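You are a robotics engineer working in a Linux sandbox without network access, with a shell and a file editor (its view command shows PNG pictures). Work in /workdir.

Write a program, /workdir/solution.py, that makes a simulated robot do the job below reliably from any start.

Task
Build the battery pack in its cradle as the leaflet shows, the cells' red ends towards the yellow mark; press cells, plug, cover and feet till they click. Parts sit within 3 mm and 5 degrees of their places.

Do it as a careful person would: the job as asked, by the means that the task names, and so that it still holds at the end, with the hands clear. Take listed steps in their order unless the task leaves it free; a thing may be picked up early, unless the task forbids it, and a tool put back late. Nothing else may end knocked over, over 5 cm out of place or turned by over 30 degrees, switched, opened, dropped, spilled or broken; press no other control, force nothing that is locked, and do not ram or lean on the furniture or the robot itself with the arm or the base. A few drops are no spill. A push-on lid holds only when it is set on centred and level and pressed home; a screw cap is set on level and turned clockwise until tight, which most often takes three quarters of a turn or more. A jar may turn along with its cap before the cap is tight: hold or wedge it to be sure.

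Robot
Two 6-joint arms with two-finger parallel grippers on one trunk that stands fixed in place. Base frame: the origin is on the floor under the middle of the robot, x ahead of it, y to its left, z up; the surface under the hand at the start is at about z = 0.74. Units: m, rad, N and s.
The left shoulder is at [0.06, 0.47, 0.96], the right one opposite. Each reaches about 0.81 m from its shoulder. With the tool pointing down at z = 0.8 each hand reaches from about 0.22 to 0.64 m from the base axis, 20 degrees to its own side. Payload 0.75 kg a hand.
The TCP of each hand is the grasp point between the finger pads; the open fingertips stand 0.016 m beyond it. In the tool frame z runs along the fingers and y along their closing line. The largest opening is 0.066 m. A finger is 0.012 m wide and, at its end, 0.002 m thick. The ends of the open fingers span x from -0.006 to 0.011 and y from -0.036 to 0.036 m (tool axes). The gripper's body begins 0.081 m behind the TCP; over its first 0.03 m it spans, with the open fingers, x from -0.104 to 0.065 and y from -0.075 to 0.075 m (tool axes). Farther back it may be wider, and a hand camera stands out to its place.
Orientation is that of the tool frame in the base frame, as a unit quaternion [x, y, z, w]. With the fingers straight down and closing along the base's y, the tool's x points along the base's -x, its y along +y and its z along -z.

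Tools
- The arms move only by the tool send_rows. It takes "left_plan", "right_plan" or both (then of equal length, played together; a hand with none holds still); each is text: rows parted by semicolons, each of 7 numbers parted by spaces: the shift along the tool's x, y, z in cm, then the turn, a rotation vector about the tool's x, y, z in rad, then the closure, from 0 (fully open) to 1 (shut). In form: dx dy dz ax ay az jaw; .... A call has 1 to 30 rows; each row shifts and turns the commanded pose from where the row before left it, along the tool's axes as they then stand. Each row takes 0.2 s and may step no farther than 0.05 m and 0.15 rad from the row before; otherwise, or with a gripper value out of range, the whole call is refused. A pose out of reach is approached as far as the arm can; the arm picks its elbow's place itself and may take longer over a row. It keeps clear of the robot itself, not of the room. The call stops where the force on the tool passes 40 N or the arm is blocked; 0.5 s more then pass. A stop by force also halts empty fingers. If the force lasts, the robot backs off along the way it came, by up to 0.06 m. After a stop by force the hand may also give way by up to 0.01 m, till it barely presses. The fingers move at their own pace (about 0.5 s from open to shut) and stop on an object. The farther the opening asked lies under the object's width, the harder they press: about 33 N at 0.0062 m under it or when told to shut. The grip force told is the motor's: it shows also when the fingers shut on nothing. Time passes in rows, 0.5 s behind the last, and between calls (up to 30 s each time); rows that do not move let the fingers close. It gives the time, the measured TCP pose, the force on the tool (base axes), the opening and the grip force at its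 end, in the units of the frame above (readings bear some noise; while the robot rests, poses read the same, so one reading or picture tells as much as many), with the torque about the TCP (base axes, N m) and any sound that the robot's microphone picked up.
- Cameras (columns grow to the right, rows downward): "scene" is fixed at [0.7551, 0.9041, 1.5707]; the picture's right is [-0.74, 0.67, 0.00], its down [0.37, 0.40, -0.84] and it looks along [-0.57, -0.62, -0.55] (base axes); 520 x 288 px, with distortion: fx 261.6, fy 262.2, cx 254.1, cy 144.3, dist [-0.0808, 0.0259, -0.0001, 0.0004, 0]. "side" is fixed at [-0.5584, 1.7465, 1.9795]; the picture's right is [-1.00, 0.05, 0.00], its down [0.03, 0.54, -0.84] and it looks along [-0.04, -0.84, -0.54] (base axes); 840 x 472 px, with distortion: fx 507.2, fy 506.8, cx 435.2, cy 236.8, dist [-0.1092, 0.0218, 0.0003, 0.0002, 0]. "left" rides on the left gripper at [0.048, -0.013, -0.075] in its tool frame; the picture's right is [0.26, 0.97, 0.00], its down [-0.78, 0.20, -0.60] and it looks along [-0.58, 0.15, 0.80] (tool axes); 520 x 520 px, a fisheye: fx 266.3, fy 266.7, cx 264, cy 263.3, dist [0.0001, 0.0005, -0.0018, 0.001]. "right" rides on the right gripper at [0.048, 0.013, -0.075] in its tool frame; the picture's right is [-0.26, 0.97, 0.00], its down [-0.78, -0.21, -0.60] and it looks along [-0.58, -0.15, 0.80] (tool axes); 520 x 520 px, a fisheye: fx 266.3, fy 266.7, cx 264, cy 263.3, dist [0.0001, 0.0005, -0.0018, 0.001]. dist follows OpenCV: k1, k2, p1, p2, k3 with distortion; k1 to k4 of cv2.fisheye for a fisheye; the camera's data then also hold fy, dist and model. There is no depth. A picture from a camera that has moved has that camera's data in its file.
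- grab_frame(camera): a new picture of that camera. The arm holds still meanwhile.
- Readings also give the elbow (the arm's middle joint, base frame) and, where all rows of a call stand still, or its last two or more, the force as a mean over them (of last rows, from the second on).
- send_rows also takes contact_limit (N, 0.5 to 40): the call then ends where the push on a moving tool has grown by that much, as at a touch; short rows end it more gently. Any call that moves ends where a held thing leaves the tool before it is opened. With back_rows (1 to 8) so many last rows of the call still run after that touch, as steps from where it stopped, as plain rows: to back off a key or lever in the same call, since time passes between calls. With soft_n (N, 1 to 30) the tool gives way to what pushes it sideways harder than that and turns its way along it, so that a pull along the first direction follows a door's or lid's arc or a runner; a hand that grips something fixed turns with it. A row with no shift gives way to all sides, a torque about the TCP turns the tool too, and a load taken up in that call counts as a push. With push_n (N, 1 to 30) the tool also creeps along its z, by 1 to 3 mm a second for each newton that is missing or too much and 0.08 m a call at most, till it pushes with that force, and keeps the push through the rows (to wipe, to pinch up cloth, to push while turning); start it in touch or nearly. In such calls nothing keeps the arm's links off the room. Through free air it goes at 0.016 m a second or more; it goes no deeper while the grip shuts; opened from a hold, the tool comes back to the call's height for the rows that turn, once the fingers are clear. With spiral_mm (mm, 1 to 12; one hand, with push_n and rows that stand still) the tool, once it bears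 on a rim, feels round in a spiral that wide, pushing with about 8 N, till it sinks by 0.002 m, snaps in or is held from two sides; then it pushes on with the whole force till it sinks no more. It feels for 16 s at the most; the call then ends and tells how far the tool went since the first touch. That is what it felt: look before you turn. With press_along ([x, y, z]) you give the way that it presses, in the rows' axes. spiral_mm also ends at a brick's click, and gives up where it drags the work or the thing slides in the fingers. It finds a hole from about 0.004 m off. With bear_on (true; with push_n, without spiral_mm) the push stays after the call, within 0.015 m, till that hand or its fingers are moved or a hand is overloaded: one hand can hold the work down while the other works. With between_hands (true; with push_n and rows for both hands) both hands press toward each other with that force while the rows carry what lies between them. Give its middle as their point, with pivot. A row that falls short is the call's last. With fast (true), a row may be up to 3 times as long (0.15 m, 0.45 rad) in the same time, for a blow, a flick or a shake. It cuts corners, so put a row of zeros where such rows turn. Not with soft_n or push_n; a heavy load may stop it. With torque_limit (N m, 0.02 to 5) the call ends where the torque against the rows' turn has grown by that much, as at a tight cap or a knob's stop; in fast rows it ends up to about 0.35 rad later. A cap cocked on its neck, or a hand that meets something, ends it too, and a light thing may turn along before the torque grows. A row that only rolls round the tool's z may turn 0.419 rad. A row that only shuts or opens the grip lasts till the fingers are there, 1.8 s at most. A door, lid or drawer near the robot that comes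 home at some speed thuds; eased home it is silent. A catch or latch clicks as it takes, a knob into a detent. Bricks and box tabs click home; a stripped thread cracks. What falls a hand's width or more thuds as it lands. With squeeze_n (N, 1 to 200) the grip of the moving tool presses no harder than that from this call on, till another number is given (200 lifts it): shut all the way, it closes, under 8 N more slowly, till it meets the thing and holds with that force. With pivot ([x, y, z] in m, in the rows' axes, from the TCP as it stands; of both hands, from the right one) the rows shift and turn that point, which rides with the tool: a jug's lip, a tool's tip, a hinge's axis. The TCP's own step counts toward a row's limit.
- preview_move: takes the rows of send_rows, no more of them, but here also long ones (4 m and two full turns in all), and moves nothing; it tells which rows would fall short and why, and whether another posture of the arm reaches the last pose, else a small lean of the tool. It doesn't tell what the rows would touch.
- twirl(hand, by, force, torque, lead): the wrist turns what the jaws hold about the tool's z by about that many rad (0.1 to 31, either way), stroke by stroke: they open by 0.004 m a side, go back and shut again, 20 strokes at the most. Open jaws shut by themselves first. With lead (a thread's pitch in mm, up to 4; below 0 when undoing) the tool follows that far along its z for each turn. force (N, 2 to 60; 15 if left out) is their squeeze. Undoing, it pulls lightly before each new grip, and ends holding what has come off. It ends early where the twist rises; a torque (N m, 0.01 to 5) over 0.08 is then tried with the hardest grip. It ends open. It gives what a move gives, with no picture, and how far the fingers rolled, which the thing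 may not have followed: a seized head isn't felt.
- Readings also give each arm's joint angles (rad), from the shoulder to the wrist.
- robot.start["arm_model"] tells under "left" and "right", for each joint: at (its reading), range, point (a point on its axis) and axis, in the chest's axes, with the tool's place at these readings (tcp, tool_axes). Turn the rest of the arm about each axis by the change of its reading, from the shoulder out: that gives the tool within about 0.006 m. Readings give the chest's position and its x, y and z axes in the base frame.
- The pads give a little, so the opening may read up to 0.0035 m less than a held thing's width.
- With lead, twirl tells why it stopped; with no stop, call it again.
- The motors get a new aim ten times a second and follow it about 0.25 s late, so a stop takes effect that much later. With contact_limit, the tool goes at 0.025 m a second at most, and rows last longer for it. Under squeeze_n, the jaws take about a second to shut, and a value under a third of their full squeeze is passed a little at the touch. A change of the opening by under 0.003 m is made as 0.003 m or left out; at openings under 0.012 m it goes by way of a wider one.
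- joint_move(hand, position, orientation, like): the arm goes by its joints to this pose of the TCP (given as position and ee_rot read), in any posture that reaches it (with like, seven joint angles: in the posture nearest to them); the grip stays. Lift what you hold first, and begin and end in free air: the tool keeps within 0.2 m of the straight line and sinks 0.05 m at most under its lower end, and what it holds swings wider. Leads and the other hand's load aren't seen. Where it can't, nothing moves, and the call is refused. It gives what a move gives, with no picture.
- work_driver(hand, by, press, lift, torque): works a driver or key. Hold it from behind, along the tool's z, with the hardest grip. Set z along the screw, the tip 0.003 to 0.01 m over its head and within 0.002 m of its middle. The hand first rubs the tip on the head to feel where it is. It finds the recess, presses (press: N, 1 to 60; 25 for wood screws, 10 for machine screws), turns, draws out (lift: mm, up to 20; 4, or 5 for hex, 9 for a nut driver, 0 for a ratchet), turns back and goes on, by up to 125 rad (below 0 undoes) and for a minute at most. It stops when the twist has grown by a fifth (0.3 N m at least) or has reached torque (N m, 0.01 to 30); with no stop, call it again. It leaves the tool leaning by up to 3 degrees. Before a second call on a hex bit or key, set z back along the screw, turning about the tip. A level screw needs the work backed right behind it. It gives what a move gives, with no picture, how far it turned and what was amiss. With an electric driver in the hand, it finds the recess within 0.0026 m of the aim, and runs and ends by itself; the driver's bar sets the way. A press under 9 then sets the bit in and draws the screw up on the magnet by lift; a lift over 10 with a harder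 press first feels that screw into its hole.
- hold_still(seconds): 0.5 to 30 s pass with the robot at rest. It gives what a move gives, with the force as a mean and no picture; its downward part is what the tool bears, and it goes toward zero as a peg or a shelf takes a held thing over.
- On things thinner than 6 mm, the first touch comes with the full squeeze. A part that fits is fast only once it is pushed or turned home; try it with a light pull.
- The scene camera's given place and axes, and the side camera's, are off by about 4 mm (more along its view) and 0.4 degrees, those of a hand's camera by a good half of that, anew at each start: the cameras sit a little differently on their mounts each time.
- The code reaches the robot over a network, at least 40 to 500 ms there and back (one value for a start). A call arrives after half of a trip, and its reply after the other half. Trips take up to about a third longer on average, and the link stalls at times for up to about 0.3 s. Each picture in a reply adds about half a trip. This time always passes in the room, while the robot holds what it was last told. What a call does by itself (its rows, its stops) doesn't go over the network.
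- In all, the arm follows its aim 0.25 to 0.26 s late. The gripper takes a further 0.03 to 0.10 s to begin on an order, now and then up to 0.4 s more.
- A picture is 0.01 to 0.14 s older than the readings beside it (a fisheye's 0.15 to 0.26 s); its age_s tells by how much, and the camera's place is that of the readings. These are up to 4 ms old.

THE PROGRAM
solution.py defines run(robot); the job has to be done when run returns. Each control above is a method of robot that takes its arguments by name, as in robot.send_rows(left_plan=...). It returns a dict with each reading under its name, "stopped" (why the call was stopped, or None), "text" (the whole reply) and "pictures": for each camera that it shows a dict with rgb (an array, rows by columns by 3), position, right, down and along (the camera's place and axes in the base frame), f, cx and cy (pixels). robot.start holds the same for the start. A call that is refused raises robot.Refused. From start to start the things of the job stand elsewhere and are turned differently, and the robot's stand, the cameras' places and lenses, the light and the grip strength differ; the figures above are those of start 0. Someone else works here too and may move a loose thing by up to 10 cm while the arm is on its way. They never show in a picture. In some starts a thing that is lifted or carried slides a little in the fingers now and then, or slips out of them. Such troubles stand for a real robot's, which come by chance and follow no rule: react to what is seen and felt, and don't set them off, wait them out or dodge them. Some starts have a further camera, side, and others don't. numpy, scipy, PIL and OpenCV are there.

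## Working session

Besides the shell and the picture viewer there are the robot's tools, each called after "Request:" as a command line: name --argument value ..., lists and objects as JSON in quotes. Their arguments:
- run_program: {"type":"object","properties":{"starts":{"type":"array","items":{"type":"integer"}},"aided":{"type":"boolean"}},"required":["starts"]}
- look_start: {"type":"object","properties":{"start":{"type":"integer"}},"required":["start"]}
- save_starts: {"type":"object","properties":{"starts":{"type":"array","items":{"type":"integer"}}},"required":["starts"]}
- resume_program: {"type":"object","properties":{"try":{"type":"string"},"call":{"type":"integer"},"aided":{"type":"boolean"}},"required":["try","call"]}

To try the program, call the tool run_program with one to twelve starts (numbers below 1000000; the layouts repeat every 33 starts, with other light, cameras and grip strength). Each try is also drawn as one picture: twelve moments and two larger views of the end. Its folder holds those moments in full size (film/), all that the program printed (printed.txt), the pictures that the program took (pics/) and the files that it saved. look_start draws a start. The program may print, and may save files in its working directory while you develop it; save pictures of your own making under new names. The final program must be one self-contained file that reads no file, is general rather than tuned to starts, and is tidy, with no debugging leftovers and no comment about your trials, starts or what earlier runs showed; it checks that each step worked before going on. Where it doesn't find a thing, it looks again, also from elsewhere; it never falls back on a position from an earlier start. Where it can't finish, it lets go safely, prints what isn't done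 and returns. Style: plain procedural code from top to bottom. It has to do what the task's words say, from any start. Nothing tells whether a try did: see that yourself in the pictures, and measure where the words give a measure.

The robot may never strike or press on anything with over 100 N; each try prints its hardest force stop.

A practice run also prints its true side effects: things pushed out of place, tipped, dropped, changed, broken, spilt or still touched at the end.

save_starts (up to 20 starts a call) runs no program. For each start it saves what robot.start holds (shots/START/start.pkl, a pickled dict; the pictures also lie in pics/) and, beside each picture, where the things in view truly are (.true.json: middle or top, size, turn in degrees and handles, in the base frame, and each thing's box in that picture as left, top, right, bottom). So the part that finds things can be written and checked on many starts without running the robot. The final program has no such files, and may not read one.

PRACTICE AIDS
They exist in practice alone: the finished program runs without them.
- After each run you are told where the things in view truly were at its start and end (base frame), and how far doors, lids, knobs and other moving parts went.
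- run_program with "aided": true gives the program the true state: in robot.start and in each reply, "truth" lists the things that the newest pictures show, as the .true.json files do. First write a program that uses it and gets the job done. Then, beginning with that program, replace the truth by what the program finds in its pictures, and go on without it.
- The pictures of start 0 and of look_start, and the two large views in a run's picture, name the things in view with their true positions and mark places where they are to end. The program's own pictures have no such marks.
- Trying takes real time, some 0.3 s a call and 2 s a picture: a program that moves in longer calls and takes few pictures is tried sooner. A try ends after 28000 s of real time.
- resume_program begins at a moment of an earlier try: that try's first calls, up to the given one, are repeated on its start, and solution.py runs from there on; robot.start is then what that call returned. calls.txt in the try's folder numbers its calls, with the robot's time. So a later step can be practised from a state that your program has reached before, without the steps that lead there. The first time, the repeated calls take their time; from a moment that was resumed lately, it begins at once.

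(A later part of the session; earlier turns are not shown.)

```bash
cd /workdir && cat src/f_plan.py
```

```text
# ---------------------------------------------------------------- planning grasps

TIP = MM * np.array([[8.7, 0, 16.8], [0, 0, 15.4]])  # the corners of a fingertip


# Points on the hand's body, on the camera's stalk, on the bracket opposite to it and on the wrist.
BODY = MM * np.array([(x, y, z) for x in (-40, -20, 0, 20, 40) for y in np.linspace(-75, 75, 9) for z in (-78, -111)]
                     + [(x, y, z) for x in (50, 66) for y in (-26, -9, 9, 26) for z in (-64, -90)]
                     + [(x, y, z) for x, z in ((-60, -88), (-82, -81), (-104, -84), (-122, -115), (-100, -150)) for y in (-30, -10, 10, 30)]
                     + [(x, y, z) for x in (-40, 0, 40) for y in (-40, 0, 40) for z in (-160, -200, -235)])


def finger_points(width):
    """Points on the fingers at that opening, in the tool frame."""
    fingers = []
    for back in (0, 2, 4, 7, 10, 14, 19, 25, 32, 40, 50, 60):
        near, far, out = 8.7 + 0.1 * back, -0.29 * back, 2 + 0.78 * back
        rim = np.array([(far, 0), (far, 2 + 0.1 * back), (near - 8, out), (near, out), (near, 0), (far, 0)])
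        fingers += [(*(a + (b - a) * t), 16.3 - back) for a, b in zip(rim, rim[1:]) for t in (0, 0.33, 0.67)]
    fingers = MM * np.array(fingers) + [0, width / 2, 0]
    return np.vstack([fingers, fingers * [1, -1, 1]])


def grasp(turn, pitch, along, lowest):
    """The tool in a thing's frame: turned about z and leaning between its fingers by these degrees,
    its tips so many mm along the thing and their lowest corner at that height."""
    R = rz(turn * DEG) @ ry(pitch * DEG) @ DOWN
    tip = TIP @ R.T
    return pose(R, np.array([along, 0, lowest]) * MM - [*tip.mean(0)[:2], tip[:, 2].min()])


def grasps(turns, pitches, alongs, lowest):
    return [grasp(turn, pitch, along, lowest) for turn in turns for pitch in pitches for along in alongs]


PITCHES = range(-42, 37, 6)
GRASPS = {
    'shell': grasps((0, 180), PITCHES, range(-75, 76, 15), 1.5),
    'cover': grasps((0, 180), PITCHES, range(-75, 76, 15), 4),
    'cell': grasps((0, 180), PITCHES, (-10, -5, 0, 5, 10), -3.5),
    'board': grasps((0, 180), PITCHES, (-30, -15, 0, 15, 30), 12),
    'plug': [pose(ry(a * DEG) @ rz(turn * DEG) @ DOWN) @ shift(-0.004, 0, -0.012) for a in range(-180, 180, 6) for turn in (0, 180)]
    + [pose(ry(a * DEG) @ rz(np.pi / 2)) @ G for a in (0, 90, 180, 270) for G in grasps((0, 180), PITCHES, (0,), -3)],
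    'foot': grasps((0, 180, 90, 270), PITCHES, (0,), 6),
}
GRASPS = {kind: np.array(poses) for kind, poses in GRASPS.items()}
SIZE = {'shell': (238, 58, 18), 'cover': (220, 58, 16), 'cell': (65, 18, 18), 'board': (124, 2, 18), 'plug': (16, 40, 20),
        'foot': (24, 14, 12)}
LEEWAY = 0.011  # by how much the fingers open beyond a thing to take it


def thickness(kind, G):
    """How thick the thing is between the fingers, for a grasp G."""
    return SIZE[kind][np.abs(G[:3, 1]).argmax()] * MM


def terrain(*but):
    """The height map, widened a little and a lot."""
    heights = height_map(*but)
    return [cv2.dilate(heights, cv2.getStructuringElement(cv2.MORPH_ELLIPSE, (size, size))) for size in (3, 9, 25)]


def sinking(heights, poses, points):
    """For each pose, how deep the lowest of its points lies under the map."""
    moved = (points @ poses[:, :3, :3].transpose(0, 2, 1) + poses[:, None, :3, 3] - MAP[0, 0]).astype(np.float32)
    u, v = (np.clip(moved[..., i] / MM + 0.5, 0, heights.shape[1 - i] - 1).astype(int) for i in (0, 1))
    return (heights[v, u] - moved[..., 2]).max(1)


def reach_cost(hand, poses):
    """Infinite for poses out of reach; grows with the tool's lean, a flat view and towards the arm's limits."""
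    wrist = poses[:, :3, 3] - poses[:, :3, 2] * HAND_LENGTH - shoulder(hand)
    distance = np.linalg.norm(wrist, axis=1)
    heading = np.arctan2(wrist[:, 1], wrist[:, 0])
    dip = np.arctan2(-wrist[:, 2], np.hypot(wrist[:, 0], wrist[:, 1])) + np.arccos(np.clip(distance / (UPPER_ARM + FOREARM), 0, 1))
    forearm = np.stack([np.cos(heading) * np.cos(dip), np.sin(heading) * np.cos(dip), -np.sin(dip)], 1)
    local = np.einsum('nij,ni->nj', poses[:, :3, :3], forearm)
    roll = np.abs(np.arctan2(local[:, 1], -local[:, 0]))
    lean = np.arccos(np.clip(-poses[:, 2, 2], -1, 1))
    cost = 0.6 * (lean / (30 * DEG)) ** 2 + np.clip((distance - 0.585) / 0.012, 0, None) ** 2 + np.clip((roll - 2.5) / 0.3, 0, None) ** 2
    cost += np.clip((np.arccos(-poses[:, 2, :3] @ MOUNT[hand][:3, 2]) - 45 * DEG) / (16 * DEG), 0, None) ** 2
    good = (distance < 0.599) & (distance > 0.24) & (local[:, 2] < 0.88) & (roll < 2.8) & (lean < 50 * DEG)
    doubtful = good & (poses[:, 0, 3] < TRUNK[0] + 0.24)
    body = BODY @ poses[doubtful][:, :3:2, :3].transpose(0, 2, 1) + poses[doubtful][:, None, :3:2, 3]
    good[doubtful] = ~(body < TRUNK).all(2).any(1)
    return np.where(good, cost, np.inf)


def touch_cost(maps, poses, width):
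    """Grows with how near the gripper, at that opening, comes to anything."""
    fingers = finger_points(min(width, WIDEST))
    deep = lambda heights, points, margin, most: np.clip((sinking(heights, poses, points) + margin) / MM, 0, most)
    return (0.8 * deep(maps[0], fingers, 0, 15) + 0.15 * deep(maps[1], fingers, 0, 15)
            + 0.4 * deep(maps[1], BODY, 0.004, 30) + 0.08 * deep(maps[2], BODY, 0.015, 30))


def variants(kind, X, rolls, either_way):
    """The poses that stand for the same place."""
    if kind == 'cell':
        return [X @ pose(rx(roll * DEG)) for roll in rolls]
    return [X, X @ pose(rz(np.pi))] if either_way and kind in ('cover', 'board', 'foot') else [X]


def stand_costs(hand, kind, places, maps, leeway):
    """For each grasp, the least cost of holding the thing at one of the places, and which place that is."""
    G = GRASPS[kind]
    poses = (np.array(places)[:, None] @ G).reshape(-1, 4, 4)
    cost = reach_cost(hand, poses)
    widths = np.tile([thickness(kind, g) for g in G], len(places)) if maps else []
    for width in np.unique(widths):
        chosen = np.isfinite(cost) & (widths == width)
        if chosen.any():
            cost[chosen] += touch_cost(maps, poses[chosen], width + leeway)
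    cost = cost.reshape(len(places), -1)
    return cost.min(0), cost.argmin(0)


PICK_ROLLS = (0, -12, 12, -24, 24, -36, 36)
SEAT_ROLLS = (0, -7, 7, -14, 14, -21, 21)


def pick_costs(kind, X, maps):
    """For each hand: the cost of each grasp on a thing at X, and the thing's pose that goes with it."""
    places = variants(kind, X, PICK_ROLLS, False)
    tips = (GRASPS[kind] @ [*TIP.mean(0), 1])[:, 0]
    off_centre = (tips / (0.012 if kind == 'cell' else 0.045)) ** 2 * (0.3 if kind == 'cell' else 1.0)
    costs = {hand: stand_costs(hand, kind, places, maps, LEEWAY) for hand in HANDS}
    picks = {hand: (cost + off_centre, np.array(places)[which]) for hand, (cost, which) in costs.items()}
    for hand, failed in S['failed']:
        alike = np.abs(picks[hand][1] @ GRASPS[kind] - failed) @ [0.02, 0.02, 0.02, 1] < 0.015
        picks[hand][0][alike.all(1)] += 3
    return picks


def put_costs(kind, places, maps, weight=1.0):
    costs = {hand: stand_costs(hand, kind, places, maps, 0.003) for hand in HANDS}
    return {hand: (weight * cost, np.array(places)[which]) for hand, (cost, which) in costs.items()}


def best_move(kind, picks, puts):
    """The cheapest way to take a thing from one place to the other with one grasp."""
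    hand = min(HANDS, key=lambda hand: (picks[hand][0] + puts[hand][0]).min())
    total = picks[hand][0] + puts[hand][0]
    i = total.argmin()
    return {'cost': total[i], 'hand': hand, 'grasp': GRASPS[kind][i], 'from': picks[hand][1][i], 'to': puts[hand][1][i]}


def resting(kind, X, x, y, yaw):
    """The pose of a thing that lies like X, at that spot on the bench."""
    R = rz(yaw - yaw_of(X @ pose(rz(np.pi / 2)))) @ X[:3, :3] if kind == 'plug' else rz(yaw)
    low = 0.009 if kind == 'cell' else -(corners(SOLIDS[kind][0]) @ R.T)[:, 2].min()
    return pose(R, (x, y, TABLE + low))


def free_places(kind, heights):
    """Some hundred places on the bare bench with room for the thing and the fingers: (x, y, yaw, room) each."""
    room = cv2.distanceTransform(np.uint8(S['bare'] & (heights < MM)), cv2.DIST_L2, 3) * MM
    length, width = np.array(SIZE[kind][1::-1] if kind == 'plug' else SIZE[kind][:2]) * MM
    spots = MAP[::15, ::15].reshape(-1, 3)
    spots = spots[(np.hypot(spots[:, 0] - 0.06, np.abs(spots[:, 1]) - 0.47) < 0.66) & (room[::15, ::15].ravel() > 0.03)]
    places = []
    for yaw in np.arange(0, 360, 15) * DEG:
        spine = np.linspace(-1, 1, 9)[:, None] * (length - width) / 2 * rz(yaw + np.pi / 2 * (kind == 'plug'))[:2, 0]
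        least = sample(room, (spots[:, None, :2] + spine - MAP[0, 0, :2]) / MM).min(1) - width / 2
        places += [(x, y, yaw, margin) for (x, y, _), margin in zip(spots, least) if margin > (0.012 if width > 0.05 else 0.022)]
    return np.random.default_rng(len(S['failed'])).permutation(places)[:700]


def plug_turns(kind, X):
    """The turns about its length that bring a plug one quarter nearer to standing."""
    angle = np.arctan2(X[2, 0], X[2, 2])
    if kind != 'plug' or abs(angle) < 45 * DEG:
        return []
    return [np.sign(angle) * np.pi / 2] if abs(angle) < 135 * DEG else [np.pi / 2, -np.pi / 2]


def onward_cost(kind, rest, seat_puts, maps):
    """What it costs to bring a thing on from the bench."""
    picks = pick_costs(kind, rest, maps)
    costs = [picks[hand][0][(rest @ pose(ry(turn)) @ GRASPS[kind])[:, 2, 2] < -np.cos(56 * DEG)].min()
             for turn in plug_turns(kind, rest) for hand in HANDS]
    return min(costs) + 10 if costs else best_move(kind, picks, seat_puts)['cost']


def plan_detour(thing, picks, seat_puts, maps, turn):
    """The cheapest move to a spot on the bench, from where the thing goes on; a plug is turned on the way."""
    kind, X = thing['kind'], thing['pose'] @ pose(ry(turn))

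    def judge(rest, room, maps):
        places = variants(kind, rest, (0, -12, 12, -24, 24), False)
        if turn:  # set down on its edge, a plug falls the last bit by itself
            places = [resting(kind, rest @ pose(ry(-0.2 * turn)), *rest[:2, 3], yaw_of(rest @ pose(rz(np.pi / 2))))]
        first = best_move(kind, picks, put_costs(kind, places, maps))
        then = min(onward_cost(kind, rest, seat_puts, maps), 40) if np.isfinite(first['cost']) else 0
        way = np.linalg.norm(rest[:2, 3] - X[:2, 3]) + 0.5 * np.linalg.norm(rest[:2, 3] - S['cradle'][:2, 3])
        return dict(first, cost=first['cost'] + then + 2 * way + 0.03 / room, rest=rest, room=room, spot=True)

    rough = [judge(resting(kind, X, x, y, yaw), room, None) for x, y, yaw, room in free_places(kind, maps[0])]
    fine = [judge(plan['rest'], plan['room'], maps) for plan in sorted(rough, key=lambda plan: plan['cost'])[:25]]
    return min(fine, key=lambda plan: plan['cost'], default={'cost': np.inf})


def plan_seating(things, seats, park=False):
    """The best next move that brings one of the things towards one of the seats, or off the cradle."""
    kind = things[0]['kind']
    maps = terrain()
    puts = [put_costs(kind, variants(kind, seat, SEAT_ROLLS, True), maps, 1.5) for seat in seats]
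    plans, starts = [], []
    for thing in things:
        own = terrain(thing)
        picks = pick_costs(kind, thing['pose'], own)
        starts.append((min(picks[hand][0].min() for hand in HANDS), thing, picks, own))
        plans += [dict(best_move(kind, picks, put), thing=thing, seat=i, spot=False) for i, put in enumerate(puts) if not park]
    ease = [min(put[hand][0].min() for hand in HANDS) for put in puts]
    best = min(plans, key=lambda plan: plan['cost'] - ease[plan['seat']], default={'cost': np.inf, 'seat': 0, 'spot': False})
    if best['cost'] - ease[best['seat']] > 5:
        _, thing, picks, own = min(starts, key=lambda start: start[0])
        for turn in plug_turns(kind, thing['pose']) + [0.0]:
            if turn or best['cost'] > 12 or not best['spot']:
                detour = plan_detour(thing, picks, puts[best['seat']], own, turn)
                if detour['cost'] + 2 < best['cost']:
                    best = dict(detour, thing=thing, seat=best['seat'])
    return best


def cheapest(options, maps, width):
    """Of the poses for each hand, the hand and pose that cost least, with that cost."""
    best = (np.inf, None, None)
    for hand, poses in options.items():
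        if len(poses):
            cost = reach_cost(hand, np.array(poses)) + touch_cost(maps, np.array(poses), width)
            best = min(best, (cost.min(), hand, poses[cost.argmin()]), key=lambda option: option[0])
    return best


# ---------------------------------------------------------------- the seats, in the shell's frame

FAR_ROW = [shift(x, 0.0145, 0.0127) for x in (-0.07, 0, 0.07)]
NEAR_ROW = [shift(x, -0.0145, 0.0127) for x in (-0.07, 0, 0.07)]
BOARD_SEAT = shift(z=0.003)
PLUG_SEAT = shift(0.1195, 0, 0.0135)
COVER_SEAT = shift(z=0.008)
FOOT_SEATS = [COVER_SEAT @ shift(x, 0, 0.0162) for x in (-0.078, 0.078)]
SHELL_SEAT = shift(-0.009)  # in the cradle's frame


def in_the_way(thing):
    """Whether a loose thing lies where the shell has to go."""
    line = apply(inv(S['cradle']) @ thing['pose'], np.linspace(-1, 1, 9)[:, None] * [SOLIDS[thing['kind']][0][1] * MM, 0, 0])
    return (np.abs(line[:, :2]) < (0.135, 0.05)).all(1).any()
```

```bash
cd /workdir && cat src/g_act.py src/z_run.py dev/trace.py
```

```text
# ---------------------------------------------------------------- moving about

def underside(kind):
    """Points along the lower and upper rims of a thing."""
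    low, high = np.reshape(SOLIDS[kind][0], (3, 2)).T * MM
    return np.array([(x, y, z) for x in np.linspace(low[0], high[0], int((high[0] - low[0]) / 0.012) + 2)
                     for y in np.linspace(low[1], high[1], 3) for z in (low[2], high[2])])


def travel(hand, goal, held=None):
    """Goes to the pose, no higher than is needed to pass over everything; tells whether it got there."""
    points = np.vstack([finger_points(max(opening(hand), S['jaw'][hand])), BODY])
    if held:
        points = np.vstack([points, apply(held['grip'], underside(held['kind']))])
    path = np.array([tool(hand)] + route(hand, tool(hand), goal, 0.015))
    z = path[:, 2, 3] + np.clip(sinking(terrain(held)[2], path, points) + 0.018, 0, None)
    z = np.maximum.reduce([z, np.r_[z[1:], 0], np.r_[0, z[:-1]]])
    z = np.minimum(np.maximum.accumulate(z), np.maximum.accumulate(z[::-1])[::-1])
    raised = [pulled_in(hand, shift(z=height - M[2, 3]) @ M, 0.6) for M, height in zip(path, z)]
    first, last = (raised[:1] * 2 * int(z[0] - path[0, 2, 3] > 0.004)), (raised[-1:] * int(z[-1] - goal[2, 3] > 0.004))
    return move(hand, *first, *raised[1:-1][::1 if held else 2], *last * 2, goal)


def settle(hand, goal, across, height, pace=0.012, free=True):
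    """Moves straight to the pose and tries again while the tool misses it by more than across or height."""
    for _ in range(4):
        if not move(hand, goal, pace=pace, free=free):
            return False
        miss = (tool(hand) - goal)[:3, 3]
        if np.hypot(miss[0], miss[1]) < across and abs(miss[2]) < height:
            break
    return True


def rise(hand, height):
    return move(hand, pulled_in(hand, shift(z=height) @ tool(hand), 0.6), pace=0.012, free=False)


def go_to_rest(hand):
    S['jaw'][hand] = WIDEST
    if np.linalg.norm(tool(hand)[:3, 3] - rest_pose(hand)[:3, 3]) > 0.03 and not travel(hand, rest_pose(hand)):
        rise(hand, 0.08)
        travel(hand, rest_pose(hand))


def look_around():
    """Finds all loose things anew."""
    for hand in HANDS:
        go_to_rest(hand)
    survey(overview())
    move_both({hand: [rest_pose(hand)] for hand in HANDS})


# ---------------------------------------------------------------- measuring from close by

def close_views(point, count):
    """Pictures of the point from near by and from different sides."""
    options = {hand: [view_pose(hand, point, distance, yaw * DEG, tilt) for distance in (0.16, 0.22) for yaw in range(0, 360, 30)
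                      for tilt in (0, 16)] for hand in HANDS}
    options = {hand: [M for M in poses if M is not None] for hand, poses in options.items()}
    pictures, maps = [], terrain()
    for _ in range(count):
        cost, hand, M = cheapest(options, maps, WIDEST)
        if cost > 8:
            break
        go_to_rest(OTHER[hand])
        S['jaw'][hand] = WIDEST
        travel(hand, M)
        pictures.append(look(hand))
        options = {hand: [other for other in options[hand] if np.linalg.norm(((other - M) @ mount(hand))[:2, 3]) > 0.05]}
    return pictures


def inspect(thing):
    """Finds a small thing anew from near by; tells whether it is there."""
    kind, point = thing['kind'], thing['pose'][:3, 3]
    pictures = close_views(point, 2)
    if pictures:
        S['things'] = [one for one in S['things'] if one is not thing]
        count = len(S['things'])
        find(pictures, kind, point[:2], (0.06, 0.06))
        return len(S['things']) > count
    return True


def track(picture, thing):
    """Measures a resting thing anew; tells whether it is about where it was thought to be."""
    kind, boxes = thing['kind'], others(thing)
    lean = 0.03 if kind == 'cell' else 0.01
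    result = refit([picture], kind, thing['pose'], 0.002, 0.0012, lean, boxes)
    if result['share'] < 0.7:
        start = scan(picture, SHAPES[kind], thing['pose'], 0.009, 10 * DEG, boxes)
        result = clearly_better(result, refit([picture], kind, start, 0.003, 0.0012, lean, boxes))
    if result['share'] < 0.5 or result['count'] < 14:
        return False
    thing['pose'] = result['pose']
    return True


def clearly_better(usual, other):
    return other if other['count'] > 1.15 * usual['count'] + 3 else usual


def squeezed(grip):
    """The pose in the tool frame that a thing takes when the fingers shut on it."""
    axis = np.abs(grip[1, :3]).argmax()
    side = grip[:3, axis] * np.sign(grip[1, axis])
    turn = rot(np.cross(side, [0, 1, 0]))
    at_tips = apply(inv(grip), TIP.mean(0)) * (np.arange(3) != axis)
    return pose(turn @ grip[:3, :3], TIP.mean(0) - turn @ grip[:3, :3] @ at_tips)


def measure_grip(picture, thing):
    """Measures how the thing lies between the fingers; tells whether it is seen there."""
    frame = true_pose(picture['hand'], picture['tool'])
    closing = np.abs(thing['grip'][1, :3]) > 0.7
    shapes = [held_foot_shape(DARK), held_foot_shape(BRIGHT)] if thing['kind'] == 'foot' else [SHAPES[thing['kind']]]
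    results = []
    for slide, turn, radii in ((0.0008, 1 * DEG, (5, 3, 2, 2)), (0.005, 8 * DEG, (16, 12, 9, 7, 5, 3, 2, 2))):
        spread = np.r_[np.where(closing, 0.0005, slide), np.where(closing, turn, 1 * DEG)]
        if thing['kind'] == 'cell':
            spread[3] = 1e-5
        fits = [fit([picture], shape, frame @ thing['grip'], spread, radii=radii) for shape in shapes]
        results.append(max(fits, key=lambda result: result['count']))
    result = clearly_better(*results)
    if result['share'] < 0.45 or result['count'] < 10:
        return False
    thing['grip'] = inv(frame) @ result['pose']
    return True


def measure_station(picture, held=None):
    """The small shift that brings the cradle, or the shell in it, to where this picture has it."""
    cradle, = known('cradle')
    frame = true_pose(picture['hand'], picture['tool'])
    boxes = [bulk(dict(held, pose=frame @ held['grip']), 1.5 * MM)] if held else []
    boxes += others(held, cradle)
    change = np.eye(4)
    for thing, spread in [(cradle, [0.0008] * 3 + [0.004] * 3)] + [(shell, [0.0005, 0.0005, 0.0002, 0.001, 0.001, 0.004]) for shell in known('shell', True)]:
        beside = [bulk(shell, MM) for shell in known('shell', True) if shell is not thing]
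        result = fit([picture], SHAPES[thing['kind']], change @ thing['pose'], spread, boxes + beside, (5, 3, 2, 2))
        if result['share'] > 0.45 and result['count'] > 25:
            change = result['pose'] @ inv(thing['pose'])
    return change


def seat_frame(kind):
    return known('cradle' if kind == 'shell' else 'shell')[0]['pose']


def offset_from_seat(picture, thing, seat):
    """The thing's pose relative to its seat, or None if it is not seen near there."""
    kind = thing['kind']
    home = measure_station(picture) @ seat_frame(kind) @ seat
    start = home @ inv(seat_frame(kind) @ seat) @ thing['pose']
    result = refit([picture], kind, upright(start) if kind == 'cell' else start, 0.003, 0.003, 0.05, others(thing, *known('cradle')))
    if result['share'] < 0.4 or result['count'] < 12:
        return None
    return min((inv(X) @ result['pose'] for X in variants(kind, home, (0,), True)), key=lambda X: -X[0, 0])


# ---------------------------------------------------------------- taking and putting

def holds(hand, thing):
    width = thickness(thing['kind'], inv(thing['grip']))
    return width - 0.005 < opening(hand) < width + 0.004


def let_go(hand, thing):
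    relax(hand)
    thing['pose'] = tool(hand) @ thing['grip']
    set_jaw(hand, thickness(thing['kind'], inv(thing['grip'])) + 0.004)
    rise(hand, 0.02)
    S['jaw'][hand] = WIDEST
    rise(hand, 0.025)


def take(plan):
    """Picks the thing up as planned; tells whether the hand holds it."""
    hand, thing, G = plan['hand'], plan['thing'], plan['grasp']
    kind, planned = thing['kind'], thing['pose']
    in_thing = inv(planned) @ plan['from'] @ G
    go_to_rest(OTHER[hand])
    S['jaw'][hand] = WIDEST
    there = travel(hand, shift(z=0.06) @ planned @ in_thing)
    for height in (0.03, 0.018):
        if not there or not track(look(hand), thing):
            return start_over(hand, planned @ in_thing)
        miss = untwist(inv(planned) @ thing['pose'])
        if np.linalg.norm(miss[:3]) > 0.01 or np.linalg.norm(miss[3:]) > 12 * DEG:
            return False
        goal = thing['pose'] @ in_thing
        if height < 0.02:
            S['jaw'][hand] = min(thickness(kind, G) + LEEWAY, WIDEST)
        there = settle(hand, shift(z=height) @ goal, 0.0013 if height < 0.02 else 0.01, 0.01)
    if not there or not settle(hand, goal, 0.003, 0.0013, 0.006, False):
        return start_over(hand, goal)
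    set_jaw(hand, 0)
    at_pick = tool(hand)
    thing['grip'] = squeezed(inv(at_pick) @ goal @ inv(G))
    if holds(hand, thing) and rise(hand, 0.03):
        if measure_grip(look(hand), thing):
            return True
        move(hand, at_pick, pace=0.007, free=False)
    let_go(hand, thing)
    return start_over(hand, goal)


def start_over(hand, grasp_pose):
    """Notes that a grasp has failed and looks at everything again."""
    S['failed'].append((hand, grasp_pose))
    rise(hand, 0.03)
    look_around()
    return False


def set_down(plan):
    """Puts the held thing on a free spot of the bench."""
    hand, thing = plan['hand'], plan['thing']
    goal = lambda height: shift(z=height) @ plan['to'] @ inv(thing['grip'])
    if travel(hand, goal(0.025), thing) and holds(hand, thing):
        measure_grip(look(hand), thing)
        move(hand, goal(0.004), goal(0), pace=0.007, free=False)
        push(hand, np.array([0, 0, -2.0]), 2, 0.001)
    let_go(hand, thing)
    thing['pose'] = plan['rest']
    if not track(look(hand), thing) and thing['kind'] != 'plug':
        look_around()


# How high over its seat a thing is still free, where it begins to bear, and how high its top is then.
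MOUTH = {'shell': 0.010, 'cell': 0.016, 'board': 0.015, 'plug': 0.008, 'cover': 0.012, 'foot': 0.008}
BEARS = {'shell': 0.0, 'cell': 0.004, 'board': 0.001, 'plug': 0.002, 'cover': 0.003, 'foot': 0.002}
TOP = {'cell': 9, 'plug': 10, 'cover': 16, 'foot': 12}  # mm over its origin; only these kinds click


def press(hand, forces):
    """Bears down with each force in turn, till something clicks; tells whether it has."""
    clicks = S['clicks']
    for force in forces:
        if S['clicks'] > clicks or push(hand, np.array([0, 0, -force]), 3, 0.0015)['stopped']:
            break
    return S['clicks'] > clicks


def press_with_fingertips(thing, place):
    """Presses on the top of a thing that lies loose in its seat; tells whether it has clicked."""
    kind = thing['kind']
    for along in {'cover': (0, -45, 45), 'cell': (0, -12, 12)}.get(kind, (0, 0)):
        poses = list(place @ np.array(grasps((0, 180), PITCHES, (along,), TOP[kind] + 5)))
        cost, hand, goal = cheapest(dict.fromkeys(HANDS, poses), terrain(thing), 0)
        if cost > 10:
            continue
        go_to_rest(OTHER[hand])
        S['jaw'][hand] = 0
        clicks = S['clicks']
        if travel(hand, shift(z=0.02) @ goal) and settle(hand, shift(z=0.006) @ goal, 0.001, 0.003):
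            move(hand, shift(z=-0.002) @ goal, pace=0.003, free=False)
            press(hand, (4, 10, 16, 22, 28) * (S['clicks'] == clicks))
            relax(hand)
        rise(hand, 0.03)
        if S['clicks'] > clicks:
            return True
    return False


def lower_into_seat(plan):
    """Brings the held thing down into its seat; tells how it has fared: lost, jammed, in or clicked."""
    hand, thing = plan['hand'], plan['thing']
    kind, place = thing['kind'], plan['to']
    goal = lambda height: shift(z=height) @ place @ inv(thing['grip'])
    for height, across in ((MOUTH[kind] + 0.003, 0.003), (MOUTH[kind], 0.0008)):
        picture = look(hand)
        measure_grip(picture, thing)
        place = measure_station(picture, thing) @ plan['to']
        if not settle(hand, goal(height), across, 0.003) or not holds(hand, thing):
            return 'lost'
    clicks = S['clicks']
    move(hand, goal(BEARS[kind]), pace=0.003, free=False)
    press(hand, (3, 8) * (S['clicks'] == clicks))
    over = lambda: (tool(hand) @ thing['grip'] - place)[2, 3]
    if kind in TOP and over() < BEARS[kind] + 0.004:
        press(hand, (14, 20, 26) * (S['clicks'] == clicks))
    if S['clicks'] > clicks:
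        return 'clicked'
    return 'in' if over() < BEARS[kind] + (0.004 if kind in TOP else 0.003) else 'jammed'


def put_in(plan, seat):
    """Brings the held thing into its seat and presses it home; tells whether it sits there."""
    hand, thing = plan['hand'], plan['thing']
    kind, state = thing['kind'], 'lost'
    if travel(hand, shift(z=MOUTH[kind] + 0.018) @ plan['to'] @ inv(thing['grip']), thing) and holds(hand, thing):
        state = lower_into_seat(plan)
    for _ in range(2):
        if state == 'jammed':
            relax(hand)
            state = lower_into_seat(plan) if rise(hand, MOUTH[kind]) else 'lost'
    let_go(hand, thing)
    if state == 'lost':
        look_around()
        return False
    if kind == 'shell':
        move(hand, view_pose(hand, plan['to'][:3, 3], 0.17, yaw_of(plan['to']) + np.pi / 2 * SIDE[hand]))
    offset = offset_from_seat(look(hand), thing, seat)
    home = seat_frame(kind) @ seat
    if state != 'clicked' and offset is None:
        look_around()
        return False
    if state != 'clicked':
        thing['pose'] = home @ offset
        near = np.abs(offset[:2, 3]).max() < (0.002 if kind == 'shell' else 0.004) and abs(yaw_of(offset)) < 4 * DEG
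        if not near or (not press_with_fingertips(thing, home) if kind in TOP else state != 'in'):
            return False
    thing.update(pose=home @ lying(*offset[:2, 3], 0, yaw_of(offset)) if kind == 'shell' else home, placed=True)
    return True


# ---------------------------------------------------------------- the job

def begin(robot):
    S.clear()
    S.update(robot=robot, reading=dict(robot.start), sightings=[], failed=[], clicks=0, goal={}, cradle=lying(0, 0, CRADLE_TOP, 0))
    for key in ('offsets', 'mount'):
        S[key] = {hand: np.zeros(6) for hand in HANDS}
    S['aim'] = {hand: read_pose(hand) for hand in HANDS}
    S['band'] = {hand: BAND.copy() for hand in HANDS}
    S['jaw'] = {hand: WIDEST for hand in HANDS}
    for hand in HANDS:
        anchor(hand)


def clear_cradle():
    for _ in range(10):
        cells = [cell for cell in known('cell', False) if in_the_way(cell)]
        if not cells:
            return True
        plan = plan_seating(cells, [seat_frame('shell') @ SHELL_SEAT @ FAR_ROW[1]], park=True)
        if np.isfinite(plan['cost']) and take(plan):
            set_down(plan)
    return False


def install(kind, seats):
    """Brings things of that kind into all the seats; tells whether that has worked."""
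    seats = list(seats)
    for _ in range(2 * len(seats) + 5):
        if not known(kind, False) or kind == 'plug' and not inspect(known(kind)[0]):
            look_around()
            continue
        plan = plan_seating(known(kind, False), [seat_frame(kind) @ seat for seat in seats])
        if not np.isfinite(plan['cost']):
            look_around()
        elif take(plan):
            if plan['spot']:
                set_down(plan)
            elif put_in(plan, seats[plan['seat']]):
                seats.pop(plan['seat'])
        if not seats:
            return True
    return False


def run(robot):
    begin(robot)
    pictures = overview()
    if not find_cradle(pictures):
        print('Nothing is done: the cradle was not found.')
        return
    refine_calibration()
    S['things'] = [{'kind': 'cradle', 'pose': S['cradle'], 'placed': True}]
    survey(pictures)
    clear_cradle()
    for kind, seats in (('shell', [SHELL_SEAT]), ('cell', FAR_ROW), ('cell', NEAR_ROW), ('board', [BOARD_SEAT]),
                        ('plug', [PLUG_SEAT]), ('cover', [COVER_SEAT]), ('foot', FOOT_SEATS)):
        if not install(kind, seats):
            print('Not done: the', kind, 'and what comes after it.')
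            break
    for hand in HANDS:
        go_to_rest(hand)


import pickle, time, traceback
np.set_printoptions(linewidth=200, suppress=True, precision=1)
LOG, FITS, TRUTH, EVENTS = [], [], [], []
NOTES = open('notes.txt', 'w')
def note(*a):
    print(f"[{S['reading']['t']:.0f}|{len(LOG) - 1}]", *a, file=NOTES, flush=True)
    if a[0] in ('PUT', 'SURVEY', 'TIPS', '  STOP', 'ANCHOR'): EVENTS.append({'PUT': lambda: a[1][:2] + '+-'[not a[2]], 'SURVEY': lambda: 'S' + a[1], 'TIPS': lambda: 'tips' + '+-'[not a[1]], '  STOP': lambda: 'slip' if 'left the' in a[1] else 'STOP', 'ANCHOR': lambda: 'anchor'}[a[0]]())
_look = look
def look(hand):
    raw = S['robot'].grab_frame(camera=hand)
    p = prepare(hand, raw['pictures'][hand], opening(hand))
    p['index'] = len(LOG)
    LOG.append({k: v for k, v in p.items() if k not in ('smooth', 'free')})
    LOG[-1].update(t=S['reading']['t'], truth=raw.get('truth'), things=[dict(t) for t in S.get('things', [])])
    return p
_fit = fit
def fit(pictures, shape, start, spread, boxes=(), *a, **k):
    r = _fit(pictures, shape, start, spread, boxes, *a, **k)
    FITS.append(dict(r, pics=[p.get('index') for p in pictures], shape=shape.__name__.replace('<lambda>', 'foot_shape'), start=start, spread=spread, boxes=boxes))
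    return r
def six(M): return untwist(M) * [1000, 1000, 1000, 1 / DEG, 1 / DEG, 1 / DEG]
def lean(M): return int(np.degrees(np.arccos(min(1, -M[2, 2]))))
_plan = plan_seating
def plan_seating(things, seats, park=False):
    p = _plan(things, seats, park)
    if np.isfinite(p['cost']):
        note('PLAN', things[0]['kind'], p['hand'], 'spot' if p['spot'] else f"seat{p['seat']}", f"cost {p['cost']:.1f} lean", lean(p['from'] @ p['grasp']), lean(p['to'] @ p['grasp']), 'from', p['from'][:3, 3] * 1000, 'to', p['to'][:3, 3] * 1000)
    else: note('PLAN', things[0]['kind'], 'none')
    return p
_track = track
def track(picture, thing):
    before = thing['pose']; n = len(FITS)
    ok = _track(picture, thing)
    r = max(FITS[n:], key=lambda r: r['count'])
    note(' track', ok, six(inv(before) @ r['pose']), r['count'], f"{r['share']:.2f}")
    return ok
_grip = measure_grip
def measure_grip(picture, thing):
    before = thing['grip']; n = len(FITS)
    ok = _grip(picture, thing)
    note(' grip', ok, six(inv(before) @ thing['grip']), [(f['count'], round(float(f['share']), 2)) for f in FITS[n:]], f"w {picture['opening'] * 1000:.1f}")
    return ok
_station = measure_station
def measure_station(picture, held=None):
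    n = len(FITS)
    r = _station(picture, held)
    C = S['cradle']
    note(' station', six(inv(C) @ r @ C), [(f['count'], round(float(f['share']), 2)) for f in FITS[n:]])
    return r
_settle = settle
def settle(hand, goal, *a, **k):
    r = _settle(hand, goal, *a, **k)
    e = tool(hand) @ inv(goal)
    note(' settle', (tool(hand)[:3, 3] - goal[:3, 3]) * 1000, rotvec(e[:3, :3]) / DEG)
    return r
_send = send
def send(paths, **options):
    r = _send(paths, **options)
    if r['stopped']: note('  STOP', r['stopped'][:150])
    for line in r['text'].split('\n'):
        if not line.startswith(('t:', 'left', 'right', 'chest', 'stopped', 'stops so')): note('  SAID', line[:150])
    return r
CUR = {}
_push = push
def push(hand, force, *a, **k):
    r = _push(hand, force, *a, **k)
    if CUR.get('plan') and not CUR['plan']['spot']:
        p = CUR['plan']; F = inv(seat_frame(p['thing']['kind']))
        at = (tool(hand) @ p['thing']['grip'])[:3, 3] if opening(hand) > 0.005 or p['thing']['kind'] == 'board' else apply(tool(hand), TIP.mean(0))
        note('  push', -force[2], (apply(F, at) - apply(F, p['to'][:3, 3])) * 1000, r[hand + '_wrist_force'][2])
    return r
_take = take
def take(plan):
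    CUR['plan'] = plan
    r = _take(plan)
    note('TAKE', r, apply(inv(plan['thing']['grip']), TIP).round(4).ravel() * 1000 if r else '')
    return r
_lower = lower_into_seat
def lower_into_seat(plan):
    r = _lower(plan); note('LOWER', r); return r
_offset = offset_from_seat
def offset_from_seat(*a):
    r = _offset(*a); note(' offset', None if r is None else six(r), FITS[-1]['count'], f"{FITS[-1]['share']:.2f}"); return r
_tips = press_with_fingertips
def press_with_fingertips(*a):
    r = _tips(*a); note('TIPS', r); return r
_put = put_in
def put_in(plan, seat):
    r = _put(plan, seat); note('PUT', plan['thing']['kind'], r)
    CUR['bad'] = CUR.get('bad', 0) + (not r)
    if CUR['bad'] > 4: raise Exception('too many bad puts')
    return r
_anchor = anchor
def anchor(hand):
    if LOG: note('ANCHOR', hand, tool(hand)[:3, 3] * 1000)
    _anchor(hand)
_inspect = inspect
def inspect(thing):
    r = _inspect(thing); note('INSPECT', r, [t['pose'][2, :3] for t in known(thing['kind'])]); return r
_survey = survey
def survey(pictures):
    _survey(pictures)
    note('SURVEY', ''.join(str(len(known(k))) for k in COUNT))
    CUR['surveys'] = CUR.get('surveys', 0) + 1
    if CUR['surveys'] > 7: raise Exception('too many surveys')
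_run = run
def run(robot):
    try: _run(robot)
    except Exception: traceback.print_exc(file=__import__('sys').stdout)
    finally:
        keep = {k: S[k] for k in S if k not in ('robot', 'reading')}
        pickle.dump(dict(pics=LOG, fits=FITS, S=keep), open('log.pkl', 'wb'))
        print(' '.join(EVENTS), 'cpu', round(time.process_time()))
```

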